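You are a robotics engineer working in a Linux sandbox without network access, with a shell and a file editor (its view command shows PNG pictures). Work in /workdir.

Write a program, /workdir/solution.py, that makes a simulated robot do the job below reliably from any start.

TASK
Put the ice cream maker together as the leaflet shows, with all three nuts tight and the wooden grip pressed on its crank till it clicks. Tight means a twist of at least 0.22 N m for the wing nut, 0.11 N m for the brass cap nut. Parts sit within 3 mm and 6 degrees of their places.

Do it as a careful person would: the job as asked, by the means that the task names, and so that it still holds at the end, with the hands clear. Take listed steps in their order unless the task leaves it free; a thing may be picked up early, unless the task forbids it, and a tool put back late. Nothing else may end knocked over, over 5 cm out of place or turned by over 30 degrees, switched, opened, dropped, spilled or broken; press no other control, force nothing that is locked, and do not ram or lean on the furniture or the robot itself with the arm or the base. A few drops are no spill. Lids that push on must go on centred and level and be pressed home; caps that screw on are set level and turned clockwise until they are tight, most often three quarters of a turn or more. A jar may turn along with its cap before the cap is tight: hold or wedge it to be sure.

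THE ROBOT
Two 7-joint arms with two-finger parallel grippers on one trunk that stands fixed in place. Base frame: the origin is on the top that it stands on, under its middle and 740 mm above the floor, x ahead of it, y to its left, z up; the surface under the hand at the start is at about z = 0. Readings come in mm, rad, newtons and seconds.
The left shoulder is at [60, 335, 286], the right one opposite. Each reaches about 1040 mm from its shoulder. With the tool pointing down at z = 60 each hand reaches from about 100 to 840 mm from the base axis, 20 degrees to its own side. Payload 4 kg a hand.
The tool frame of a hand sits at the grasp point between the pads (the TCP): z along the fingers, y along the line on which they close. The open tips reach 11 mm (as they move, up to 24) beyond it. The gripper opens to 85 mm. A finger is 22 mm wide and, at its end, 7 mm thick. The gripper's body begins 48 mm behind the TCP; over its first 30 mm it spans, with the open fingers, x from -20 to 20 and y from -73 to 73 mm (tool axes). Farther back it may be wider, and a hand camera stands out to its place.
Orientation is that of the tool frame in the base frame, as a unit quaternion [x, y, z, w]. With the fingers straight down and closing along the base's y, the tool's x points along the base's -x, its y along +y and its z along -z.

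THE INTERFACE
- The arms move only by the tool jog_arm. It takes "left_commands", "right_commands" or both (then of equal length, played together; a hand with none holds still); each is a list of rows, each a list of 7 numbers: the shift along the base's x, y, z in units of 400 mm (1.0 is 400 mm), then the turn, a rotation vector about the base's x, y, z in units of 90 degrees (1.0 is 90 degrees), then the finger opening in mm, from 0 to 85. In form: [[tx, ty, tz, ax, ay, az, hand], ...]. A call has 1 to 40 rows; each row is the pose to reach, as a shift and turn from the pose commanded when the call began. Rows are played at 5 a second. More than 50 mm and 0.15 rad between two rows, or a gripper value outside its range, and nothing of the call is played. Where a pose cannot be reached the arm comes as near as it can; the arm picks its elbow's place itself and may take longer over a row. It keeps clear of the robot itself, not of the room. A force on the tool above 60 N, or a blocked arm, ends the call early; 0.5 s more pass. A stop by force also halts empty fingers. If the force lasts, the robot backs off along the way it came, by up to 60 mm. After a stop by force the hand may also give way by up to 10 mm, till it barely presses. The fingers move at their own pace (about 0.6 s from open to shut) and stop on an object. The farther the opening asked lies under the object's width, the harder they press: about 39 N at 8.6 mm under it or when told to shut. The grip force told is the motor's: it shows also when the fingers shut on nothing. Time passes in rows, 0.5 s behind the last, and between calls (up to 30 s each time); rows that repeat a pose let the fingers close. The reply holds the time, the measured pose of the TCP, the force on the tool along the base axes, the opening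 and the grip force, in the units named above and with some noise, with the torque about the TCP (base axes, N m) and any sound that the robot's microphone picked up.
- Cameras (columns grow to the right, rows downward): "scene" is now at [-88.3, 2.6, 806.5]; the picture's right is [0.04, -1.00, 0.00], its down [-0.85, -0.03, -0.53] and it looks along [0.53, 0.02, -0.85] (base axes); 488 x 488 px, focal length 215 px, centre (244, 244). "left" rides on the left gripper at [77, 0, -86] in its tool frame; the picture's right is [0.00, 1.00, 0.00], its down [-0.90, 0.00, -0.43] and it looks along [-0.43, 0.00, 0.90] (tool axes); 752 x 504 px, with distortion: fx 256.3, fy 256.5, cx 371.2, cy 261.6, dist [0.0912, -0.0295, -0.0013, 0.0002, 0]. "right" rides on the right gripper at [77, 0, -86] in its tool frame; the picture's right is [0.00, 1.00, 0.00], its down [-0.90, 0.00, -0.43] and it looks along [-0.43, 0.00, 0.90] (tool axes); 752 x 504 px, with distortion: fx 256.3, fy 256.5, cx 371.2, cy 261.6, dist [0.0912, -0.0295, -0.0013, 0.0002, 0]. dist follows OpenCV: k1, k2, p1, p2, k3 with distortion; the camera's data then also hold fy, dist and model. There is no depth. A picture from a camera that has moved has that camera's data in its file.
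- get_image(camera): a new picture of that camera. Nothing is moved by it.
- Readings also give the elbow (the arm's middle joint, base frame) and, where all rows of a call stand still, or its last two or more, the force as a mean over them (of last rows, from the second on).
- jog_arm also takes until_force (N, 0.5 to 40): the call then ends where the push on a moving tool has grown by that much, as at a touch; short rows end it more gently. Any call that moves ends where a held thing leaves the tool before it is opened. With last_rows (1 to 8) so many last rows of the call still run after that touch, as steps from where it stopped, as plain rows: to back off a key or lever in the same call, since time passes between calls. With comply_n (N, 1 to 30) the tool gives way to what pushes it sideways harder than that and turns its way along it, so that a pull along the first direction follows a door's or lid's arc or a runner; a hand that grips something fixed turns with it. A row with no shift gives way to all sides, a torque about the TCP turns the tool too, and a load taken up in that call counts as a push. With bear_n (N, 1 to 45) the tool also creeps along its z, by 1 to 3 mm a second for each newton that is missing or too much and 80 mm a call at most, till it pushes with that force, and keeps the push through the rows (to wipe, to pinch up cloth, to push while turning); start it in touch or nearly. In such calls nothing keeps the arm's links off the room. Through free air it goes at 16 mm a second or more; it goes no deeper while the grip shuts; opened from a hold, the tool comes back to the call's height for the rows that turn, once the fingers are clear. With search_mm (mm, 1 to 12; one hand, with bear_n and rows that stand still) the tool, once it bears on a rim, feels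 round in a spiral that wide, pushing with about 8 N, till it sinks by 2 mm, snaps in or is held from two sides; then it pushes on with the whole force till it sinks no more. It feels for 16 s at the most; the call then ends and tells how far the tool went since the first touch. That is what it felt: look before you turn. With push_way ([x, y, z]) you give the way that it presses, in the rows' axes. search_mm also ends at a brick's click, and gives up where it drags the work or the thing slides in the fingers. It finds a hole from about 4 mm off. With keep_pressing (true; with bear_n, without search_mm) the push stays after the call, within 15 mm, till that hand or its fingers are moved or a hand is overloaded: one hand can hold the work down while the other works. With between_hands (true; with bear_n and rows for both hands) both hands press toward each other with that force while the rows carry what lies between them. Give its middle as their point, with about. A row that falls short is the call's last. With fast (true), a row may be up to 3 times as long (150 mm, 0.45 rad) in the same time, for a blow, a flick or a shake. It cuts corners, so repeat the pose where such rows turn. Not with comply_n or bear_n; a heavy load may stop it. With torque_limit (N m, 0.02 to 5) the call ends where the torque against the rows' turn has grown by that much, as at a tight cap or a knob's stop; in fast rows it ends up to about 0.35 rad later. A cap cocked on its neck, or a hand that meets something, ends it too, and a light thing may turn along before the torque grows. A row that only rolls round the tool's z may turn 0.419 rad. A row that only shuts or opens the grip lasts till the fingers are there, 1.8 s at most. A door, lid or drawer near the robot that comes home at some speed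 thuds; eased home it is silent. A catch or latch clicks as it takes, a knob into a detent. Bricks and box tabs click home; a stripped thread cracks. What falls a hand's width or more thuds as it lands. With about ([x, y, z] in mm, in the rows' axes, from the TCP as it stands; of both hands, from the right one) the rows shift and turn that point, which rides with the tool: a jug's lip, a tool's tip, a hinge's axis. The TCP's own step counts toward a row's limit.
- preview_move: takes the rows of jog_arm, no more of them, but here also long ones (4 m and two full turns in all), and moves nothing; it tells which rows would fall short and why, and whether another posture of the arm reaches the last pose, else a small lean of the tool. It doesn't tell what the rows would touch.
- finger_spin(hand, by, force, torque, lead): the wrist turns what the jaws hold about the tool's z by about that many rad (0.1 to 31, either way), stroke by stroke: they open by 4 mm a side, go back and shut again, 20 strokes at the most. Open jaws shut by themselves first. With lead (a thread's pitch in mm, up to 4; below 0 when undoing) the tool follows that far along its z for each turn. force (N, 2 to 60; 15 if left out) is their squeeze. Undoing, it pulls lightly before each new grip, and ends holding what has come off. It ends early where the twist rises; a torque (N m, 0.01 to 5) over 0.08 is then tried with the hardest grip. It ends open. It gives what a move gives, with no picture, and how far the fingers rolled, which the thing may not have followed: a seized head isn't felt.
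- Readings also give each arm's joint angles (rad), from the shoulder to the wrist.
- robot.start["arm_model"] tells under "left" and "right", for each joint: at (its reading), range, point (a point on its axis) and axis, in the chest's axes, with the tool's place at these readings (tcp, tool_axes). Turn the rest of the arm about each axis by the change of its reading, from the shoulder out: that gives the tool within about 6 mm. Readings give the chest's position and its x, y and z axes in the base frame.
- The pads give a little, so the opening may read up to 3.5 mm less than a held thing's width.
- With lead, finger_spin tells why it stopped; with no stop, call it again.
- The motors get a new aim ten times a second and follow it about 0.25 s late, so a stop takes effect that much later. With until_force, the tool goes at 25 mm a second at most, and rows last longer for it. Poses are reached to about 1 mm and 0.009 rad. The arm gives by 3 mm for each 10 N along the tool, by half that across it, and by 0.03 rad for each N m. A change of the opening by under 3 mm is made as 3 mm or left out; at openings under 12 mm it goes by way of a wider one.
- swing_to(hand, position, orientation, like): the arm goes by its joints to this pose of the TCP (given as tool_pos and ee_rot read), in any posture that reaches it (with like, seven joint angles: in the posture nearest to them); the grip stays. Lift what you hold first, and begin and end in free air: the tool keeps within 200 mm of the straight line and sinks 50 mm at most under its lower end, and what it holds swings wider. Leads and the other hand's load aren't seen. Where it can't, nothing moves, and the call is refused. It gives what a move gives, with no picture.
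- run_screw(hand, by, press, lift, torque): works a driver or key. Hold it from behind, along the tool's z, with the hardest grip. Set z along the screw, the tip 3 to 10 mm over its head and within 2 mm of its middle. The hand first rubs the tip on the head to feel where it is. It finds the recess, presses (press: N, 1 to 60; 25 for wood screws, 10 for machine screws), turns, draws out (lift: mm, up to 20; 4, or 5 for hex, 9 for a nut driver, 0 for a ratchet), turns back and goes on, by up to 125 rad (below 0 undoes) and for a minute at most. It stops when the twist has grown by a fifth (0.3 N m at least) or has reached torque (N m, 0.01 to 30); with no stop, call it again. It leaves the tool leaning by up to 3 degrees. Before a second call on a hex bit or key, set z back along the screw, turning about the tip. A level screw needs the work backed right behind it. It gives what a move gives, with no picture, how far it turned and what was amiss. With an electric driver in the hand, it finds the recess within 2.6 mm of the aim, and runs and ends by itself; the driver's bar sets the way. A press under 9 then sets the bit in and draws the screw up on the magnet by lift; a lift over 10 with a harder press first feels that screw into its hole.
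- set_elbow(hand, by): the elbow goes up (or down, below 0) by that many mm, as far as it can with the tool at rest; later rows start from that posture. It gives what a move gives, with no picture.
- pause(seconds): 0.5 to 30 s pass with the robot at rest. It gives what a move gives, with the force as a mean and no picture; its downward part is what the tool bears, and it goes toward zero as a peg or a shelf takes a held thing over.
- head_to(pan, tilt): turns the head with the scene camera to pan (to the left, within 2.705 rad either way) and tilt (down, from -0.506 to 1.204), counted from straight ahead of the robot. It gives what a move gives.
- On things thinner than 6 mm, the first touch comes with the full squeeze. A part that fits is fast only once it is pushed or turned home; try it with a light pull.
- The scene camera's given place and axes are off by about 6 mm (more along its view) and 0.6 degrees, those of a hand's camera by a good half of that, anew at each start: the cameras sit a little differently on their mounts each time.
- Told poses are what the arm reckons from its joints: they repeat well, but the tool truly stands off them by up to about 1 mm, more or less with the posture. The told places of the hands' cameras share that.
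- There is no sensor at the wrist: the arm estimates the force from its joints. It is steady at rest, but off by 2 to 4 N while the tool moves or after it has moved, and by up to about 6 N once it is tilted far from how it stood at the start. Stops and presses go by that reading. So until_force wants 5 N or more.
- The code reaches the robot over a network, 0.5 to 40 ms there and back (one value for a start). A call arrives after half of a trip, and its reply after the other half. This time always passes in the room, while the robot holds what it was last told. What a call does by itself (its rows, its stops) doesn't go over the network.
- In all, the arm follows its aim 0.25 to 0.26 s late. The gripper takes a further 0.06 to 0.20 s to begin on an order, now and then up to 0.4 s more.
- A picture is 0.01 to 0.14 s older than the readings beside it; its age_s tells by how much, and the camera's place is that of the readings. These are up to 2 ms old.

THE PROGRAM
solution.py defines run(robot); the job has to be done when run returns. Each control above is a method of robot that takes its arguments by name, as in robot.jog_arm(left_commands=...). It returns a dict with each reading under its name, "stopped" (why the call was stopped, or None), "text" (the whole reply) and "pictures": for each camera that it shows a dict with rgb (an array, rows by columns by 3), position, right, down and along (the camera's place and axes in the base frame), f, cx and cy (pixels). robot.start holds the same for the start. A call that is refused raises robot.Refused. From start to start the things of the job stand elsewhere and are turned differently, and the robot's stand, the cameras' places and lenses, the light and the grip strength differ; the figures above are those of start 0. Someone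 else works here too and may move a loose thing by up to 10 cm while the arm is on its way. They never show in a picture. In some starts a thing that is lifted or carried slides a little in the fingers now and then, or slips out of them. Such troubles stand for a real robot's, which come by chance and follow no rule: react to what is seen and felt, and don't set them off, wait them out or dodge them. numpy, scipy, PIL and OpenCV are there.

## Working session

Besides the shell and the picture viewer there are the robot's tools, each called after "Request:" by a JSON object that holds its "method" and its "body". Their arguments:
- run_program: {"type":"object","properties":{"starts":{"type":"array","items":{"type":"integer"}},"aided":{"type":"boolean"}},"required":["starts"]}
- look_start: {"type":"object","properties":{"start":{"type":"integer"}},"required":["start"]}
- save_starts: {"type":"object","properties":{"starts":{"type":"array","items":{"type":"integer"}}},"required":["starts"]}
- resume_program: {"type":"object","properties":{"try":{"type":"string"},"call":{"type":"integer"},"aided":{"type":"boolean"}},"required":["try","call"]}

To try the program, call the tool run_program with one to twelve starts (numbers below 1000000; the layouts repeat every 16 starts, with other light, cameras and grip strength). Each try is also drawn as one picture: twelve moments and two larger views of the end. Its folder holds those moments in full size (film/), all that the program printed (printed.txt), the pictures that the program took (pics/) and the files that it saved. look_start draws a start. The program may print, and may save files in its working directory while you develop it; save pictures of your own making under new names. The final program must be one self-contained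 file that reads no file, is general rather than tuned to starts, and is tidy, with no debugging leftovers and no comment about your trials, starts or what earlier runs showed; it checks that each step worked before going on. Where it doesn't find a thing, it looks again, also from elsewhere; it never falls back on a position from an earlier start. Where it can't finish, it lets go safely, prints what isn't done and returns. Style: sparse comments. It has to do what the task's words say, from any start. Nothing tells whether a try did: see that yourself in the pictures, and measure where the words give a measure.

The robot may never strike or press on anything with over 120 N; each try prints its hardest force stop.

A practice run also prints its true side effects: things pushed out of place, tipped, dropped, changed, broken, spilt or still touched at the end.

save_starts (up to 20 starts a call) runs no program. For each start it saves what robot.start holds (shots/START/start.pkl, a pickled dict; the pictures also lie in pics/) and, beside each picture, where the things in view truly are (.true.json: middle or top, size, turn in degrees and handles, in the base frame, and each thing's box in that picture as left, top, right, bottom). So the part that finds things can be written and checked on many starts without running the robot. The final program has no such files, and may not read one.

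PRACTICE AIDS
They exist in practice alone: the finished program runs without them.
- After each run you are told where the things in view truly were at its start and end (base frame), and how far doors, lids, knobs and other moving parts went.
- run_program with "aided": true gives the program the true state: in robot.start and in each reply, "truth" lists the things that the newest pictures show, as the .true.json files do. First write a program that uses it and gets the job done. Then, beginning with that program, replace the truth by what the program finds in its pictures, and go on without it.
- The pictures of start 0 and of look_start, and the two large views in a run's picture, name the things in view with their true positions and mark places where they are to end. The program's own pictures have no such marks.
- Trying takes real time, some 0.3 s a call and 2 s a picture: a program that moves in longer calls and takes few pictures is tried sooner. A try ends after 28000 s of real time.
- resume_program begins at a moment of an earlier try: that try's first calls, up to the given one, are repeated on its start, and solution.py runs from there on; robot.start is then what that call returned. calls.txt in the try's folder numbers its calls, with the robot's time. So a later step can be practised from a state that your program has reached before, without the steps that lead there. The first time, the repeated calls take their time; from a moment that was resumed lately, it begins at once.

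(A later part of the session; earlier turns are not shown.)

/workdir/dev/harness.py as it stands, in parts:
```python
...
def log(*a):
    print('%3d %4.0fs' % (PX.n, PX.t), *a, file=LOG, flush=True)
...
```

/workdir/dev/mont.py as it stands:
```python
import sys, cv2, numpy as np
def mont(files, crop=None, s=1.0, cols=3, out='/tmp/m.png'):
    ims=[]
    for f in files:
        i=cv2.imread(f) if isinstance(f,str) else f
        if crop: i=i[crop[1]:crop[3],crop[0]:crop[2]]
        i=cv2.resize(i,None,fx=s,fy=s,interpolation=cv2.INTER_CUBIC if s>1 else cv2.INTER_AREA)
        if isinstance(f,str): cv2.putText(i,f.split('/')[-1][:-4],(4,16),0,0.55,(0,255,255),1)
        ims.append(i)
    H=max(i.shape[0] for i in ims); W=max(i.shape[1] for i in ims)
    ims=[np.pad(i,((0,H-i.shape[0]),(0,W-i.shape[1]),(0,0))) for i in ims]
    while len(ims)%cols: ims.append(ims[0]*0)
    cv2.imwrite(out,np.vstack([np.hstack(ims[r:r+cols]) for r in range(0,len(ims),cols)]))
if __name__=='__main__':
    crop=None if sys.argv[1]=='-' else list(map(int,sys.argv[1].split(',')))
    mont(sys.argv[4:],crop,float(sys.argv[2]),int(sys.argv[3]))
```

```bash
cd /workdir; cat > dev/lg.sh <<'E'
#!/bin/sh
# lg.sh run [from_call to_call] : compact log
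R=$(ls -d /workdir/runs/$1* | tail -1)
awk -v a=${2:-0} -v b=${3:-99999} '$1+0>=a && $1+0<=b' $R/log.txt | sed -e "s/(right hand): the force on the tool changed by as much as was asked.*/TOUCH/; s/(left hand): the force on the tool changed by as much as was asked.*/TOUCH/; s/{'until_force': \(.\)}/uf\1/; s/  */ /g; s/ z\[ *-*0\.0* *-*0\.0* *1\.0* *\]//; s/, 'push_way': \[0, 0, -1\]//; s/{'by.*'lead': [0-9.]*}//; s/the twist at the wrist rose to the torque asked for/TWIST/; s/'fingers rolled'/rolled/" | grep -v -E "${X:-^$}" | cut -c1-${W:-170}
E
chmod +x dev/lg.sh; X='study|STATE|pick ' dev/lg.sh 037 0 235
```

```text
 31 0s ===== 1 putting the can in
 40 119s plan can -> [5] left cost 0.1 lean 8/2 pinch [ 34.8 -34.8 135. ] w2 at [-0. 0. 12.8] final 
 51 140s jog_arm l uf8 [156.1, -95.7, 151.9] F [-0.8, -0.6, 1.0] Mz 0.08 w 22.4 
 55 144s check_hold -> . can pinch at [-0.2 -0.6 13.8] axis [-0.004 0.006 -1. ] w 3.2 sup 0.91 
 56 147s REFUSED swing_to it found no way there; nothing moved
 62 159s check_hold -> . can pinch at [-0.1 -0.7 14. ] axis [-0.003 0.004 -1. ] w 3.2 sup 0.91 
 62 159s find_pail -> None [ 309.3 -170.1 0.1] z[0.001 0.001 1. ] yaw -45.0 
 65 168s jog_arm l uf7 [297.2, -122.8, 164.2] F [0.0, -0.6, 4.4] Mz 0.17 w 3.2 
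 65 168s feed -> [ 309.3 -170. 16.1] z[0.001 0.001 1. ] yaw 150.0 held at [ 309.6 -170.7 15.5] z[0.001 0.006 1. ] yaw 150.1 
 69 172s locate can -> True [ 308.3 -169.9 16. ] z[0.005 0.003 1. ] yaw 150.1 like 0.92 
 70 172s TRUTH [('pail', 311.0, -170.0, 104.0, 135.0, 0), ('can', 310.0, -170.0, 89.0, -67.0, 0)]
 70 172s ===== 2 putting the dasher in
 81 194s plan dasher -> [5] right cost 2.7 lean 45/-0 pinch [ 0. 0. 168.] w10 at [ 0. 0. 12.9] final 
 93 232s jog_arm r uf8 [255.7, 41.0, 41.3] F [-0.8, -1.2, 0.9] Mz 0.31 w 29.6 
 97 235s check_hold -> . dasher pinch at [ 1.1 0.2 14.9] axis [-0.705 0.002 -0.71 ] w 10.0 sup 0.91 
103 251s check_hold -> . dasher pinch at [ 0.8 0.1 15.4] axis [-0.707 0. -0.707] w 10.0 sup 0.84 
103 251s find_pail -> None [ 310.9 -171.5 0.1] z[ 0. -0.001 1. ] yaw -44.8 
104 252s locate can -> True [ 306.9 -171.7 16. ] z[0.004 0.001 1. ] yaw 150.3 like 0.49 
106 257s jog_arm r uf7 [305.5, -161.1, 310.8] F [0.5, -1.5, -1.2] Mz 0.07 w 10.0 
106 257s feed -> [ 307.2 -171.6 19.6] z[ 0. -0.001 1. ] yaw 53.2 held at [ 308.2 -171.5 131.4] z[-0.007 0.001 1. ] yaw 53.3 
109 264s jog_arm r uf7 [305.7, -161.5, 215.5] F [-0.4, -0.7, -1.8] Mz 0.19 w 10.0 
109 264s feed -> [ 307.2 -171.6 19.6] z[ 0. -0.001 1. ] yaw 53.2 held at [ 307.9 -171.9 36.1] z[-0.004 0.001 1. ] yaw 53.3 
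111 269s jog_arm r uf7 [305.7, -161.2, 198.7] F [0.4, -0.4, 0.4] Mz 0.05 w 10.0 row 16 TOUCH
111 269s feed -> [ 307.2 -171.6 19.6] z[ 0. -0.001 1. ] yaw 53.2 held at [ 308.5 -170.2 19.2] z[-0.007 -0.007 1. ] yaw 53.4 
115 273s locate dasher -> True [ 307.6 -174.7 19.6] z[-0.001 -0.01 1. ] yaw 52.3 like 0.62 
116 273s TRUTH [('pail', 311.0, -170.0, 104.0, 135.0, 0), ('can', 310.0, -170.0, 89.0, -67.0, 0), ('dasher', 308.0, -176.0, 123.0, -126.0, 4)]
116 273s ===== 3 pressing the lid on
126 291s plan lid -> [5] right cost 1.0 lean 8/-0 pinch [ 0. 0. 19.] w29 at [-0. 0. 17.6] final (2.8s)
133 304s jog_arm r uf8 [498.2, -296.5, 45.1] F [-0.7, -0.7, 0.8] Mz 0.03 w 49.1 
137 308s check_hold -> . lid pinch at [ 0.5 0.1 17.1] axis [-0.137 0.004 -0.991] w 29.2 sup 0.91 
143 319s check_hold -> . lid pinch at [ 0.7 -0.4 17. ] axis [-0.135 -0.009 -0.991] w 29.2 sup 0.89 
143 319s find_pail -> None [ 310.4 -170.4 0.1] z[0.001 0. 1. ] yaw -45.0 
144 321s locate can -> False [ 306.4 -170.5 16. ] z[0.005 0.002 1. ] yaw 150.0 like 0.00 
144 321s shaft_top -> . [ 298.1 -178.1 226.5] 
146 325s jog_arm r uf7 [299.8, -178.2, 254.8] F [0.8, -1.3, 1.0] Mz 0.21 w 27.5 row 11 TOUCH
149 327s check_hold -> . lid pinch at [ 1.5 -0.4 16.6] axis [-0.199 -0.005 -0.98 ] w 27.5 sup 0.86 
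152 332s jog_arm r uf7 [301.7, -177.6, 254.9] F [-1.4, -0.2, 0.7] Mz 0.07 w 27.5 row 10 TOUCH
157 338s jog_arm r uf7 [297.9, -177.7, 255.0] F [-0.3, -0.8, 0.7] Mz -0.01 w 27.5 row 10 TOUCH
161 344s jog_arm r uf7 [300.6, -175.7, 254.9] F [-1.2, -0.2, 1.0] Mz 0.1 w 27.5 row 9 TOUCH
164 346s check_hold -> . lid pinch at [ 1.5 -0.4 16.5] axis [-0.2 -0.006 -0.98 ] w 27.5 sup 0.88 
166 349s jog_arm r uf7 [299.4, -178.8, 254.9] F [0.3, -0.2, 0.9] Mz 0.29 w 27.5 row 10 TOUCH
170 355s jog_arm r uf7 [299.7, -176.0, 255.1] F [-0.3, -1.0, 1.1] Mz 0.03 w 27.5 row 10 TOUCH
173 359s jog_arm r uf7 [300.6, -178.8, 255.0] F [-0.2, 0.3, 1.4] Mz 0.08 w 27.5 row 10 TOUCH
176 361s check_hold -> . lid pinch at [ 1.5 -0.5 16.5] axis [-0.201 -0.006 -0.98 ] w 27.5 sup 0.87 
180 369s jog_arm r uf7 [303.2, -177.5, 234.1] F [1.4, 0.1, -0.5] Mz 0.05 w 27.5 
180 369s feed -> [ 301.2 -178.1 153.1] z[0.001 0. 1. ] yaw 120.0 held at [ 301.4 -178. 198.6] z[-0.003 0.001 1. ] yaw 119.9 
182 372s jog_arm r uf7 [308.8, -170.7, 196.5] F [-0.3, 0.5, 0.1] Mz 0.23 w 27.5 row 8 TOUCH
185 374s check_hold -> . lid pinch at [ 1.5 -0.3 16.1] axis [-0.223 -0.006 -0.975] w 27.5 sup 0.86 
188 378s jog_arm r uf7 [310.5, -169.0, 196.5] F [0.5, 0.7, -0.2] Mz 0.24 w 27.5 row 7 TOUCH
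193 384s jog_arm r uf7 [308.0, -169.6, 197.2] F [0.1, 0.1, 0.6] Mz 0.15 w 27.5 row 7 TOUCH
198 389s jog_arm r uf7 [309.0, -168.9, 197.5] F [0.0, -1.0, -1.1] Mz -0.05 w 27.5 row 7 TOUCH
201 391s check_hold -> . lid pinch at [ 1.5 -0.3 16.1] axis [-0.228 -0.006 -0.974] w 27.5 sup 0.85 
205 396s jog_arm r uf7 [309.0, -170.8, 197.0] F [0.0, -0.7, 0.9] Mz 0.05 w 27.5 row 7 TOUCH
208 400s jog_arm r uf7 [308.6, -168.9, 197.0] F [-1.0, -0.1, -0.1] Mz 0.2 w 27.5 row 7 TOUCH
213 406s jog_arm r uf7 [309.5, -170.1, 197.3] F [0.9, -1.3, 0.2] Mz 0.1 w 27.5 row 8 TOUCH
216 407s check_hold -> . lid pinch at [ 1.6 -0.3 16.1] axis [-0.229 -0.006 -0.973] w 27.5 sup 0.86 
219 413s jog_arm r uf7 [312.0, -168.8, 189.7] F [1.9, 1.3, 5.0] Mz 0.19 w 27.5 
219 413s feed -> [ 309.2 -170.4 153.1] z[0.001 0. 1. ] yaw 120.0 held at [ 310. -169.6 154.7] z[-0.003 0.002 1. ] yaw 120.1 
220 415s jog_arm r {'bear_n': 18} [312.5, -168.1, 189.3] F [0.1, 0.8, 19.6] Mz 0.19 w 27.5 
224 420s locate lid -> True [ 308.5 -170.8 153.3] z[0.019 0.003 1. ] yaw 120.1 like 0.83 
225 420s TRUTH [('pail', 311.0, -170.0, 104.0, 135.0, 0), ('can', 310.0, -170.0, 89.0, -67.0, 0), ('dasher', 310.0, -170.0, 123.0, -124.0, 1), ('lid', 309.0, -171.0, 166.
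225 420s ===== 4 putting the frame on
234 440s plan frame -> [5] right cost 0.2 lean 6/0 pinch [ 0. 0. 13.] w35 at [ 0. 0. 14.5] final 
```

```bash
cd /workdir; X='study|STATE|pick |check_hold' dev/lg.sh 037 235 300 | cut -c1-130; R=runs/037_start26; python3 dev/mont.py - 0.6 5 $R/v069_loc* $R/v104_loc* $R/v115_loc* $R/v144_loc* $R/v144_shaft* $R/v149_hold* $R/v224_loc* $(ls $R/v2[3-5]*loc_lid.jpg | head -1) $(ls $R/v2[4-9]*hold_frame.jpg | head -3| tail -2) 2>&1 | tail -1; ls $R/v069* $R/v144*
```

```text
240 452s jog_arm r uf8 [672.7, -338.9, 45.4] F [-0.3, -1.4, 1.0] Mz 0.11 w 55.3 
249 464s find_pail -> None [ 309.7 -169.8 0.2] z[ 0.002 -0.001 1. ] yaw -47.8 
250 465s locate lid -> True [ 308.4 -172.2 153.4] z[0.021 0.003 1. ] yaw 117.3 like 0.88 
252 469s jog_arm r uf7 [309.4, -173.0, 247.4] F [-0.3, -1.4, -0.9] Mz 0.05 w 33.2 
252 469s feed -> [ 308.7 -172.2 181.2] z[ 0.002 -0.001 1. ] yaw -47.8 held at [ 309. -172.1 219.8] z[-0.002 -0.003 1. ] yaw -47.8 
255 474s jog_arm r uf7 [310.1, -170.6, 235.1] F [0.0, -0.4, -0.6] Mz 0.05 w 33.2 row 11 TOUCH
260 480s jog_arm r uf7 [311.1, -170.9, 235.5] F [0.4, 0.2, -1.4] Mz 0.08 w 33.2 row 12 TOUCH
265 487s jog_arm r uf7 [309.0, -170.1, 235.2] F [0.1, 0.1, -1.2] Mz -0.02 w 33.2 row 12 TOUCH
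270 494s jog_arm r uf7 [310.4, -169.5, 235.5] F [-0.6, -0.8, -1.5] Mz 0.11 w 33.2 row 12 TOUCH
275 500s jog_arm r uf7 [310.1, -171.8, 235.2] F [0.2, -1.0, -1.0] Mz 0.13 w 33.2 row 11 TOUCH
278 505s jog_arm r uf7 [309.9, -169.8, 235.4] F [0.5, -0.9, -0.5] Mz 0.05 w 33.2 row 12 TOUCH
281 510s jog_arm r uf7 [310.6, -172.1, 235.1] F [-0.2, -1.1, -1.1] Mz -0.13 w 33.2 row 12 TOUCH
288 518s jog_arm r uf7 [312.0, -170.7, 235.2] F [-0.3, 0.1, -2.4] Mz 0.07 w 33.2 row 12 TOUCH
293 524s jog_arm r uf7 [310.9, -169.5, 235.1] F [0.7, 0.1, -2.3] Mz 0.14 w 33.2 row 12 TOUCH
298 531s jog_arm r uf7 [311.2, -169.2, 235.2] F [0.4, -0.2, -0.6] Mz 0.24 w 33.2 row 12 TOUCH

runs/037_start26/v069_loc_can.jpg
runs/037_start26/v069_loc_can.pkl
runs/037_start26/v144_loc_can.jpg
runs/037_start26/v144_loc_can.pkl
runs/037_start26/v144_shaft.jpg
runs/037_start26/v144_shaft.pkl
```

View /tmp/m.png

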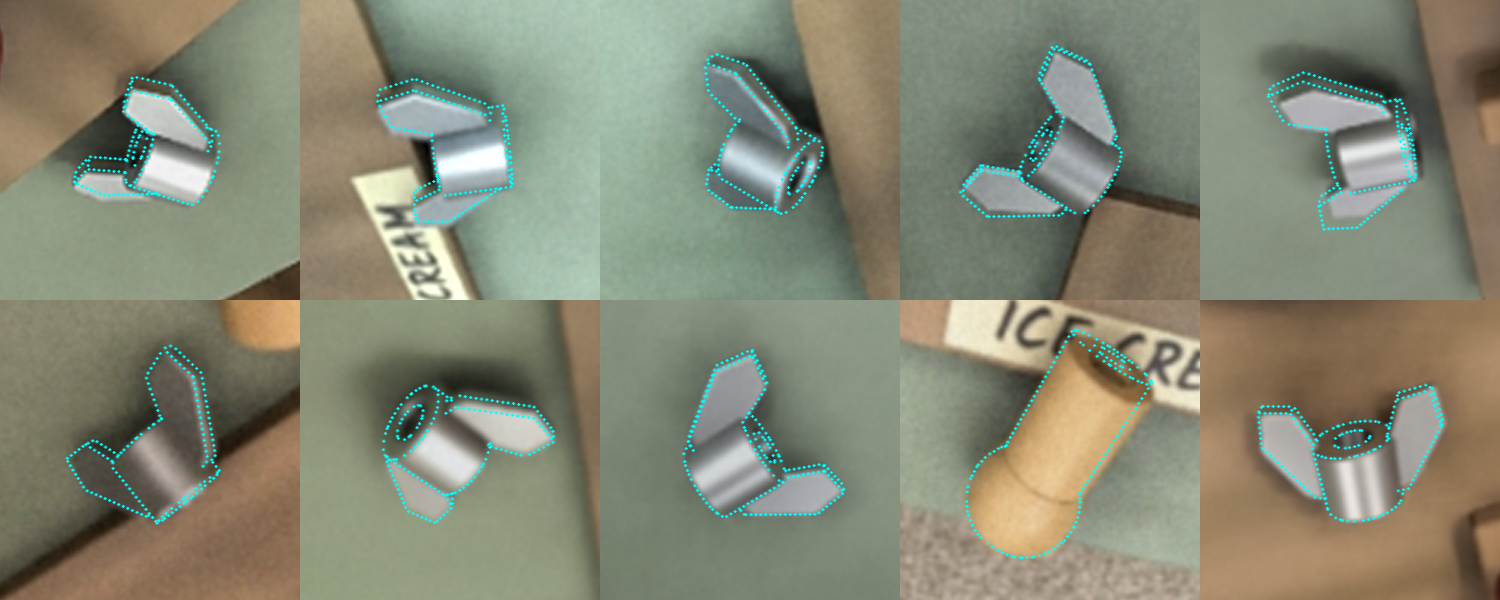

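```bash
cd /workdir && ls src dev runs && wc -l src/*.py
```

```text
dev:
ba.py
base.py
both.sh
build.sh
ed.py
explore.py
fing.pk
fingers.py
harness.py
job.py
lg.sh
lib.py
mk.py
mont.py
offline.py
show.sh
t1.py
t2.py
tplan.py
tsettle.py
tsurvey.py
x16.py
x20.py
xc.py

runs:
002_start0
003_start0
005_start0
005_start22
005_start3
006_start2
007_start0
008_start0
009_start0
010_start0
010_start7
011_start16
011_start17
011_start18
011_start19
011_start20
011_start21
011_start22
011_start23
012_start24
012_start25
012_start26
012_start27
012_start28
012_start29
012_start30
012_start31
013_start0
014_start16
014_start17
014_start18
014_start19
014_start20
014_start21
014_start22
014_start23
015_start24
015_start25
015_start26
015_start27
015_start28
015_start29
015_start30
015_start31
016_start28
017_start28
018_start28
019_start28
020_start28
021_start26
022_start26
023_start26
024_start26
025_start26
026_start26
027_start26
028_start26
029_start26
030_start26
031_start26
032_start26
033_start26
034_start26
035_start26
036_start26
037_start26

src:
a_math.py
b_shape.py
c_view.py
d_arm.py
e_parts.py
f_find.py
g_hand.py
h_cell.py
i_plan.py
j_carry.py
k_fit.py
l_job.py
   108 src/a_math.py
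   138 src/b_shape.py
   308 src/c_view.py
   116 src/d_arm.py
   245 src/e_parts.py
   137 src/f_find.py
   269 src/g_hand.py
   234 src/h_cell.py
   181 src/i_plan.py
   128 src/j_carry.py
   188 src/k_fit.py
   176 src/l_job.py
  2228 total
```

```bash
cd /workdir && cat src/a_math.py src/b_shape.py src/c_view.py
```

```text
"""Puts the ice cream maker together: can, dasher, lid, frame, wing nuts, crank, cap nut, grip.

Lengths are mm and angles rad. A pose is a 4 x 4 matrix in the base frame.
"""
import functools
import itertools
from typing import NamedTuple

import cv2
import numpy as np
from scipy.ndimage import map_coordinates
from scipy.optimize import least_squares
from scipy.spatial import ConvexHull, cKDTree
from scipy.spatial.transform import Rotation

EX, EY, EZ = np.eye(3)
DEG = np.pi / 180
HANDS = ("left", "right")


class Trouble(Exception):
    """A step did not work."""


# ---------------------------------------------------------------- poses

def norm(v):
    return np.linalg.norm(v, axis=-1)


def unit(v):
    v = np.asarray(v, float)
    return v / np.maximum(norm(v), 1e-12)[..., None]


def wrap(angle, period=2 * np.pi):
    return (angle + period / 2) % period - period / 2


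def heading(v):
    return np.arctan2(v[1], v[0])


def level(angle):
    return np.array([np.cos(angle), np.sin(angle), 0.0])


def between(a, b):
    return np.arccos(np.clip(unit(a) @ unit(b), -1, 1))


def turn(rotvec):
    return Rotation.from_rotvec(rotvec).as_matrix()


def rotvec_of(R):
    return Rotation.from_matrix(R[:3, :3]).as_rotvec()


def pose(p=(0, 0, 0), R=None):
    T = np.eye(4)
    T[:3, 3] = p
    if R is not None:
        T[:3, :3] = R[:3, :3]
    return T


def upright(p, yaw=0.0):
    return pose(p, turn(yaw * EZ))


def axes(z, x):
    """The rotation with this z axis and its x axis nearest to x."""
    z = unit(z)
    y = unit(np.cross(z, x))
    return np.stack([np.cross(y, z), y, z], axis=-1)


def inverse(T):
    return pose(-T[:3, :3].T @ T[:3, 3], T[:3, :3].T)


def apply(T, X):
    return np.asarray(X, float) @ T[:3, :3].T + T[:3, 3]


def shifted(T, d):
    return pose(T[:3, 3] + d, T)


def turned(T, rotvec, about):
    R = turn(rotvec)
    return pose(about + R @ (T[:3, 3] - about), R @ T[:3, :3])


def gap(A, B):
    """Distance and angle between two poses."""
    return norm(A[:3, 3] - B[:3, 3]), norm(rotvec_of(A[:3, :3] @ B[:3, :3].T))


def tool_down(p, yaw=0.0, lean=0.0, side=0.0):
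    """The tool pointing down with its camera looking towards yaw; lean lowers the camera."""
    return pose(p, turn(yaw * EZ) @ np.diag([-1.0, 1, -1]) @ turn(-lean * EY) @ turn(side * EX))


def grid(*ranges):
    return np.stack(np.meshgrid(*ranges, indexing="ij"), -1).reshape(-1, len(ranges))


# ---------------------------------------------------------------- shapes

def ring(radius, z, sides=32, at=(0, 0)):
    a = np.arange(sides) * 2 * np.pi / sides
    r = radius * (1 + (np.pi / sides) ** 2 / 3)
    return np.c_[at[0] + r * np.cos(a), at[1] + r * np.sin(a), np.full(sides, z)]


def lathe(*profile, sides=32, at=(0, 0)):
    return np.concatenate([ring(r, z, sides, at) for r, z in profile])


def box(x0, x1, y0, y1, z0, z1):
    return grid([x0, x1], [y0, y1], [z0, z1]).astype(float)


class Shape:
    """A union of convex solids, with outlines drawn on faces that look up (marks) or down."""

    def __init__(self, solids, marks=(), undersides=()):
        self.solids = solids
        self.points = np.concatenate(solids)
        self.bounds = [(s.min(0), s.max(0)) for s in (self.points, *solids)]
        self.middle = sum(self.bounds[0]) / 2
        self.planes, edges = [], []
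        for solid in solids:
            hull = ConvexHull(solid)
            normals = hull.equations[:, :3]
            self.planes.append(np.unique(hull.equations.round(5), axis=0))
            for i, (corners, others) in enumerate(zip(hull.simplices, hull.neighbors)):
                for k, j in enumerate(others):
                    if j > i and normals[i] @ normals[j] < 0.9999:
                        a, b = solid[np.delete(corners, k)]
                        edges.append([a, b, normals[i], normals[j]])
        for loops, facing in ((marks, EZ), (undersides, -EZ)):
            for loop in loops:
                edges += [[a, b, facing, 0 * EZ] for a, b in zip(loop, np.roll(loop, 1, 0))]
        self.a, self.b, self.n1, self.n2 = np.array(edges).transpose(1, 0, 2)
        self.sharp = np.sum(self.n1 * self.n2, 1) < 0.6

    def skins(self):
        return [np.r_[solid, surface([solid], 40)] for solid in self.solids]

    def meets(self, X, radius):
        """Whether any of the balls about these points touches the shape."""
        def within(low, high):
            k = np.all((X + radius[:, None] > low) & (X - radius[:, None] < high), 1)
            return X[k], radius[k]

        X, radius = within(*self.bounds[0])
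        for planes, bounds in zip(self.planes, self.bounds[1:]) if len(X) else ():
            Y, r = within(*bounds)
            if np.any((Y @ planes[:, :3].T + planes[:, 3]).max(1) < r):
                return True
        return False

    def hides(self, X, eye, shrink=0.3):
        """Which of the points lie behind or within a solid, seen from eye."""
        hidden = np.zeros(len(X), bool)
        sight = unit(X - eye)
        for planes, (low, high) in zip(self.planes, self.bounds[1:]):
            to_middle = (low + high) / 2 - eye
            if not np.any(to_middle @ to_middle - (sight @ to_middle) ** 2 < norm(high - low) ** 2 / 4):
                continue
            here = X @ planes[:, :3].T + planes[:, 3] + shrink
            slope = (planes[:, :3] @ eye + planes[:, 3] + shrink) - here
            t = -here / np.where(np.abs(slope) < 1e-9, 1e-9, slope)
            enter = np.where(slope < 0, t, 0).max(1)
            leave = np.where(slope >= 0, t, 1).min(1)
            hidden |= np.maximum(enter, 0) < np.minimum(leave, 1)
        return hidden

    def outline(self, eye, step):
        """Points about step apart on the edges that show from eye, and their directions."""
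        sight = unit(eye - (self.a + self.b) / 2)
        f1, f2 = np.sum(sight * self.n1, 1), np.sum(sight * self.n2, 1)
        shown = np.flatnonzero((f1 * f2 < 0) | self.sharp & (np.maximum(f1, f2) > 0.1))
        along = self.b[shown] - self.a[shown]
        length = norm(np.cross(along, sight[shown]))
        ends = np.cumsum(length)
        if len(ends) == 0 or ends[-1] < step:
            return np.zeros((0, 3)), np.zeros((0, 3))
        s = np.arange(step / 2, ends[-1], step)
        k = np.searchsorted(ends, s)
        X = self.b[shown][k] - along[k] * ((ends[k] - s) / length[k])[:, None]
        free = ~self.hides(X, eye)
        return X[free], unit(along[k][free])


def surface(solids, spacing):
    """Points about spacing apart all over the solids' faces."""
    found = list(solids)
    for solid in solids:
        for corners in solid[ConvexHull(solid).simplices]:
            n = int(norm(corners - np.roll(corners, 1, 0)).max() / spacing * 1.5) + 1
            share = grid(*[np.linspace(0, 1, n + 1)] * 2)
            found.append(corners[0] + share[share.sum(1) < 1.001] @ (corners[1:] - corners[0]))
    found = np.concatenate(found)
    return found[np.unique(np.round(found / spacing), axis=0, return_index=True)[1]]


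def rod(a, b, radius):
    along = pose(a, axes(b - a, [0.3, 0.5, 0.8]))
    return apply(along, lathe((radius, -radius), (radius, norm(b - a) + radius), sides=8))


def tip_reach(width):
    """How far the finger tips stand out beyond the TCP at this opening."""
    return np.sqrt(57.15 ** 2 - (width / 2 - 4.9) ** 2) - 32.2


@functools.cache
def gripper_shape(width):
    y, z = width / 2, tip_reach(width)
    half = [box(-11, 11, y, y + 7.5, z - 38, z),
            box(-8, 8, y + 6, y + 14, z - 46, z - 14),
            np.r_[box(-19, 19, y, y + 13, z - 52, z - 39), box(-19, 19, 6, 20, -84, -74)],
            np.r_[box(-14, 14, y + 10, y + 32, z - 58, z - 43), box(-14, 14, 20, 30 + y, -92, -80)]]
    return Shape(half + [s * [1, -1, 1] for s in half]
                 + [box(-11, 11, -16, 16, -90, -48), box(-30, 30, -40, 40, -100, -58)])


WRIST = [box(60, 100, -15, 15, -124, -81), box(30, 70, -10, 10, -125, -100), box(-57, -30, -17, 17, -128, -90),
         box(0, 85, -45, 45, -170, -140), lathe((38, -75), (45, -170), sides=12)]


@functools.cache
def hand_balls(width):
    """Balls (x, y, z, radius) that cover the hand at this opening, with a margin."""
    solids = gripper_shape(width).solids
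    groups = ((solids[0:8:4], 5, 0.8), (solids[1:8:4], 7, 2.5), (solids[2:4] + solids[6:] + WRIST, 16, 7))
    balls = []
    for group, spacing, radius in groups:
        X = np.concatenate([surface(group, spacing), *group])
        balls.append(np.c_[X, np.full(len(X), radius)])
    return np.concatenate(balls)

# ---------------------------------------------------------------- pictures

NOMINAL_MOUNT = pose([77, 0, -86.5], axes([-0.4297, 0, 0.903], EY))

# Straight stretches of one open finger's outline, in the tool frame: from, to, points on it.
FINGER_EDGES = (
    (6.40, -42.61, 10.72, -6.90, -42.60, 10.62, 5),
    (-10.53, -42.60, 6.67, -10.65, -42.58, -24.95, 8),
    (10.04, -48.03, 8.91, 9.88, -43.36, 9.13, 3),
    (7.25, -55.97, -22.40, 7.14, -55.96, -7.69, 6),
    (7.20, -66.58, -33.27, 7.15, -61.75, -31.46, 4),
    (12.15, -72.15, -55.05, 12.25, -73.70, -42.18, 8),
    (17.10, -30.41, -48.15, 17.26, -21.86, -58.16, 8),
    (10.35, -14.35, -48.63, 10.40, -8.62, -48.66, 5),
    (10.37, -6.88, -48.90, 10.31, -1.30, -50.37, 4),
    (12.20, -69.40, -34.84, 12.13, -67.47, -34.63, 2),
    (12.25, -73.67, -38.92, 12.11, -71.40, -35.52, 3),
    (16.04, -52.84, -35.87, 11.84, -53.77, -28.92, 3),
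    (7.99, -22.11, -53.34, 8.91, -17.70, -51.00, 4),
)
USUAL_TINT = np.array([-0.07, -0.16])
HUE_AND_LIGHT = np.c_[1.6 * (np.eye(3) - 1 / 3), np.full(3, 1 / 3)].astype(np.float32)


# Ranges of View.tones, counted from those of the table.
COLOURS = {
    "table": ((-0.02, 0.02), (-0.02, 0.02), (-0.6, 0.4)),
    "pail": ((-0.25, -0.11), (-0.12, 0.04), (-2.0, 0.1)),
    "red": ((0.55, 1.5), (-0.1, 0.2), (-1.8, 0.0)),
    "steel": ((0.03, 0.11), (0.12, 0.25), (-1.2, 0.8)),
    "bright": ((0.03, 0.09), (0.12, 0.25), (-0.2, 0.8)),
    "dark": ((0.0, 0.12), (0.11, 0.25), (-2.0, -0.5)),
    "brass": ((0.1, 0.5), (-2.0, -0.33), (-1.0, 0.8)),
    "beech": ((0.16, 0.34), (-0.3, -0.16), (-0.4, 0.6)),
    "board": ((0.19, 0.3), (-0.18, 0.0), (-0.6, 0.4)),
    "paper": ((0.06, 0.12), (0.03, 0.09), (-0.1, 0.7)),
}


def sample(image, uv):
    return map_coordinates(image, [uv[..., 1], uv[..., 0]], order=1, mode="nearest")


def told_camera(picture):
    return pose(picture["position"], axes(picture["along"], picture["right"]))


class View:
    """A picture with its camera's pose; for a hand camera also the tool's pose and opening."""

    def __init__(self, picture, camera, tool=None, width=85.0, robot=(), tint=USUAL_TINT):
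        self.picture, self.camera, self.tool, self.width = picture, camera, tool, width
        self.robot, self.tint = robot, tint
        self.eye = camera[:3, 3]
        self.rgb = picture["rgb"]
        self.size = np.array(self.rgb.shape[1::-1])
        self.f = np.array([picture["f"], picture.get("fy", picture["f"])])
        self.centre = np.array([picture["cx"], picture["cy"]]) - 0.5
        self.dist = np.array(picture.get("dist", np.zeros(5)), float)
        self.gripper = None if tool is None else gripper_shape(round(width))
        self.cache = {}

    def project(self, X, camera=None):
        camera = self.camera if camera is None else camera
        c = (X - camera[:3, 3]) @ camera[:3, :3]
        depth = np.maximum(c[..., 2], 1e-3)
        x, y = np.clip(c[..., 0] / depth, -1.8, 1.8), np.clip(c[..., 1] / depth, -1.4, 1.4)
        k1, k2, p1, p2 = self.dist[:4]
        r = x * x + y * y
        g = 1 + k1 * r + k2 * np.minimum(r, 3.2) ** 2
        return self.centre + self.f * np.stack([x * g + 2 * p1 * x * y + p2 * (r + 2 * x * x),
                                                y * g + p1 * (r + 2 * y * y) + 2 * p2 * x * y], -1)

    def rays(self, uv):
        d = (np.asarray(uv, float).reshape(-1, 1, 2) - self.centre) / self.f
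        d = cv2.undistortPointsIter(d, np.eye(3), self.dist, None, None, (3, 30, 1e-7))[:, 0]
        return unit(np.c_[d, np.ones(len(d))] @ self.camera[:3, :3].T)

    def on_plane(self, uv, z):
        d = self.rays(uv)
        return self.eye + d * ((z - self.eye[2]) / np.minimum(d[:, 2], -1e-3))[:, None]

    def inside(self, uv, border=4):
        return np.all((uv > border) & (uv < self.size - 1 - border), -1)

    def cover(self, things):
        """For each pixel, about how far away the nearest of these things is."""
        depth = np.full(self.rgb.shape[:2], np.inf, np.float32)
        patches = []
        for shape, T in things:
            for skin in shape.skins:
                X = apply(T, skin)
                X = X[(X - self.eye) @ self.camera[:3, 2] > 0.3 * norm(X - self.eye)]
                if len(X) > 3:
                    patches.append((norm(X - self.eye).min(), cv2.convexHull(self.project(X).astype(np.int32))))
        for distance, hull in sorted(patches, key=lambda patch: -patch[0]):
            cv2.fillConvexPoly(depth, hull, float(distance))
        return cv2.erode(depth, np.ones((5, 5)))

    def robot_cover(self):
        return self.cover(self.robot)

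    def before(self, X, depth):
        """Which points are in the picture and nearer than depth, and their pixels."""
        uv = self.project(X)
        free = self.inside(uv) & ((X - self.eye) @ self.camera[:3, 2] > 15)
        u, v = np.round(uv[free]).astype(int).T
        free[free] = norm(X[free] - self.eye) < depth[v, u]
        return free, uv

    def shows(self, X, others=()):
        """Which points are in the picture and not hidden by the robot or by other things."""
        free = self.before(X, self.robot_cover)[0]
        blockers = list(others) if self.tool is None else [(self.gripper, self.tool), *others]
        for shape, T in blockers:
            into = inverse(T)
            free[free] = ~shape.hides(apply(into, X[free]), apply(into, self.eye), -0.4)
        return free

    def tones(self):
        """Logarithms of red over green, blue over green, and green."""
        c = np.log(cv2.GaussianBlur(self.rgb.astype(np.float32), (0, 0), 0.8) + 4)
        return np.dstack([c[..., 0] - c[..., 1], c[..., 2] - c[..., 1], c[..., 1]])

    def colour(self, name):
        """How well each pixel fits one of COLOURS."""
        if name not in self.cache:
            some = self.tones[::4, ::4]
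            table = some[(norm(some[..., :2] - self.tint) < 0.03) & (some[..., 2] > 4.2), 2]
            light = np.median(table) if len(table) > 500 else 5.1
            tones = self.tones - np.float32([*self.tint, light])
            low, high = np.float32(COLOURS[name]).T
            beyond = np.maximum(np.maximum(low - tones, tones - high), 0) / np.float32([0.035, 0.035, 0.2])
            self.cache[name] = np.exp(-0.5 * np.sum(beyond ** 2, 2))
        return self.cache[name]

    def tensor(self, blur):
        """Products of the colour gradients, with changes of hue counted more than of light."""
        if blur not in self.cache:
            c = cv2.GaussianBlur(self.rgb.astype(np.float32), (0, 0), blur)
            scale = np.hypot(blur, 1) / 8 / (cv2.GaussianBlur(c, (0, 0), 6) + 25)
            gx, gy = (cv2.Sobel(c, -1, i, 1 - i) * scale @ HUE_AND_LIGHT for i in (1, 0))
            self.cache[blur] = np.dstack([(a * b).sum(2) for a, b in ((gx, gx), (gx, gy), (gy, gy))])
        return self.cache[blur]

    def edge(self, uv, n, blur=0.7):
        """Strength of an edge that crosses the normals n at the pixels uv."""
        flat = uv.reshape(-1, uv.shape[-2], 2).astype(np.float32)
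        J = cv2.remap(self.tensor(blur), flat, None, cv2.INTER_LINEAR).reshape(*uv.shape[:-1], 3)
        x, y = n[..., 0], n[..., 1]
        across = J[..., 0] * x * x + 2 * J[..., 1] * x * y + J[..., 2] * y * y
        return np.sqrt(np.maximum(across - 1.5 * (J[..., 0] + J[..., 2] - across), 0))

    def contour(self, shape, T, others=(), step=3.0):
        """The shape's visible edge points (base frame), their pixels and normals there."""
        eye = apply(inverse(T), self.eye)
        X, along = shape.outline(eye, step * norm(eye - shape.points.mean(0)) / self.f[0])
        X, along = apply(T, X), along @ T[:3, :3].T
        free = self.shows(X, others)
        X, along = X[free], along[free]
        uv = self.project(X)
        return X, uv, unit(self.project(X + 0.1 * along) - uv)[:, ::-1] * [1, -1]


def table_tint(views):
    """The table's hue as one camera shows it: the one that has the boards' hue beside it."""
    X = grid(np.arange(100.0, 700, 6), np.arange(-350.0, 350, 6), [0])
    hues = np.concatenate([v.tones[tuple(v.project(X[v.shows(X)]).astype(int).T[::-1])][:, :2] for v in views])
    bins = np.arange(-0.7025, 0.7, 0.005)
    votes = np.histogram2d(*hues.T, [bins, bins])[0]
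    boards = np.roll(cv2.GaussianBlur(votes, (0, 0), 7), (-44, 10), (0, 1))
    tints = grid(bins[1:], bins[1:]) - 0.0025
    votes = cv2.GaussianBlur(votes, (0, 0), 3) * np.sqrt(boards + 0.01)
    return tints[(votes.ravel() * np.exp(-(norm(tints - USUAL_TINT) / 0.3) ** 2)).argmax()]


def finger_mount(views):
    """Where a hand camera sits in the tool frame, from the outline of its open fingers."""
    ends = np.array(FINGER_EDGES)
    X = np.concatenate([np.linspace(e[:3], e[3:6], int(e[6])) for e in ends])
    along = np.repeat(unit(ends[:, 3:6] - ends[:, :3]), ends[:, 6].astype(int), 0)
    X, along = np.r_[X, X * [1, -1, 1]], np.r_[along, along * [-1, 1, -1]]
    grey = np.mean([cv2.cvtColor(v.rgb, cv2.COLOR_RGB2GRAY) for v in views], 0, dtype=np.float32)

    def mount(x):
        return NOMINAL_MOUNT @ pose(x[:3], turn(x[3:6]))

    def pixels(x, points=X):
        return views[0].project(points, mount(x))

    x = np.zeros(7)
    n = unit(pixels(x, X + 0.1 * along) - pixels(x))[:, ::-1] * [1, -1]
    shifts = grid(*[np.arange(-10.0, 10.1)] * 3)
    uv = views[0].project(X - (shifts @ NOMINAL_MOUNT[:3, :3].T)[:, None], NOMINAL_MOUNT)
    soft = cv2.GaussianBlur(np.sqrt(grey), (0, 0), 1.5)
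    contrast = np.clip(sample(soft, uv + 2.5 * n) - sample(soft, uv - 2.5 * n), -1, 2)
    x[:3] = shifts[contrast.sum(1).argmax()]
    grey = cv2.GaussianBlur(grey, (0, 0), 0.8)
    for reach in (6, 3, 2):
        uv, s = pixels(x), np.arange(-reach - 1, reach + 1.01, 0.25)
        line = uv[:, None] + s[:, None] * n[:, None]
        profile = sum(sample(grey, line + k * (n[:, ::-1] * [1, -1])[:, None]) for k in (-1, 0, 1)) / 3
        rise = profile[:, 8:] - profile[:, :-8]
        top = rise.max(1, keepdims=True)
        weight = np.exp((rise - top) / (0.08 * np.abs(top) + 1e-6))
        found = uv + n * (weight @ s[4:-4] / weight.sum(1))[:, None]
        good = (top[:, 0] > np.maximum(12, rise[:, [0, -1]].max(1))) & views[0].inside(uv)

        def misses(y):
            across = (np.sum((pixels(y) - found) * n, 1) + y[6])[good]
            return np.r_[across / 0.3, y[:3] / 4, y[3:6] / 0.006, y[6] / 0.5]

        x = least_squares(misses, x, loss="cauchy", x_scale=[1, 1, 1, 0.01, 0.01, 0.01, 1]).x
    return mount(x)


# ---------------------------------------------------------------- fitting shapes to pictures

EDGE = 0.02


def moved_by(T, x):
    return pose(T[:3, 3] + x[:3], turn(x[3:6]) @ T[:3, :3])


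def support(shape, T, views, others=()):
    """The share of the shape's visible outline that lies on edges of the pictures."""
    hits = []
    for view in views:
        X, uv, n = view.contour(shape, T, others)
        if len(X):
            line = uv[:, None] + np.array([-3.0, -0.7, 0, 0.7, 3])[:, None] * n[:, None]
            e = view.edge(line, n[:, None])
            peak = e[:, 1:4].max(1)
            hits.append(np.clip((peak - e[:, [0, 4]].min(1)) / EDGE, 0, 1))
    hits = np.concatenate(hits) if hits else []
    return float(np.sum(hits) / (len(hits) + 8))


def refine(shape, T, views, prior, others=(), reaches=(6, 4, 3, 2, 1.5)):
    """Moves the pose till the shape's outline lies on the pictures' edges.

    prior(T) gives residuals, in standard deviations, for what else is known of the pose.
    """
    for reach in reaches:
        seen = []
        s = np.arange(-reach - 0.5, reach + 0.51, 0.5)
        for view in views:
            X, uv, n = view.contour(shape, T, others)
            if len(X) < 4:
                continue
            line = uv[:, None] + s[:, None] * n[:, None]
            side = (n[:, ::-1] * [1, -1])[:, None]
            e = sum(view.edge(line + k * side, n[:, None]) for k in (-1.2, 0, 1.2)) / 3
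            before, mid, after = e[:, :-2], e[:, 1:-1], e[:, 2:]
            peaks = (mid >= before) & (mid > after) & (mid > 0.35 * EDGE)
            value = peaks * mid / (mid + 2 * EDGE) * np.exp(-(s[1:-1] / reach) ** 2)
            k = (np.arange(len(X)), value.argmax(1))
            bend = np.minimum(before[k] - 2 * mid[k] + after[k], -1e-9)
            offset = s[1:-1][k[1]] + 0.25 * np.clip((before[k] - after[k]) / bend, -1, 1)
            weight = peaks[k] * np.minimum(mid[k] / (1.5 * EDGE), 1)
            seen.append((view, apply(inverse(T), X), uv + offset[:, None] * n, n, weight))
        if not seen:
            break
        weight = np.concatenate([item[4] for item in seen])

        def misses(x):
            U = moved_by(T, x)
            return np.concatenate([np.sum((v.project(apply(U, X)) - uv) * n, 1)
                                   for v, X, uv, n, _ in seen] + [prior(U)])

        for _ in range(3):
            r = misses(np.zeros(6))
            steps = np.diag([0.05] * 3 + [5e-4] * 3)
            J = np.stack([(misses(d) - r) / d.max() for d in steps], 1)
            w = np.ones(len(r))
            w[:len(weight)] = 0.5 * weight / (1 + (r[:len(weight)] / (0.3 * reach)) ** 2)
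            H = J.T @ (J * w[:, None]) + np.diag([0.02] * 3 + [20.0] * 3)
            T = moved_by(T, -np.linalg.solve(H, J.T @ (w * r)))
    return T


def slide(shape, T, views, shifts, others=(), blur=1.5):
    """The best of these shifts of the pose, and how well the outline meets edges there."""
    total, count = np.zeros(len(shifts)), 8
    for view in views:
        X, uv, n = view.contour(shape, T, others, step=4.0)
        if len(X):
            e = view.edge(view.project(X + shifts[:, None]), n, blur)
            total += (e / (e + 1.5 * EDGE)).sum(1)
            count += len(X)
    k = total.argmax()
    return total[k] / count, shifted(T, shifts[k])


def spread(radius, step, heights=(0.0,)):
    line = np.arange(-round(radius / step), round(radius / step) + 1) * step
    shifts = grid(line, line, heights)
    return shifts[norm(shifts[:, :2]) <= radius + 0.1]


def near(T0, shift, angle):
    """A prior: within these deviations of T0, along and about the base axes."""
    return lambda T: np.r_[(T[:3, 3] - T0[:3, 3]) / shift, rotvec_of(T @ inverse(T0)) / angle]
```

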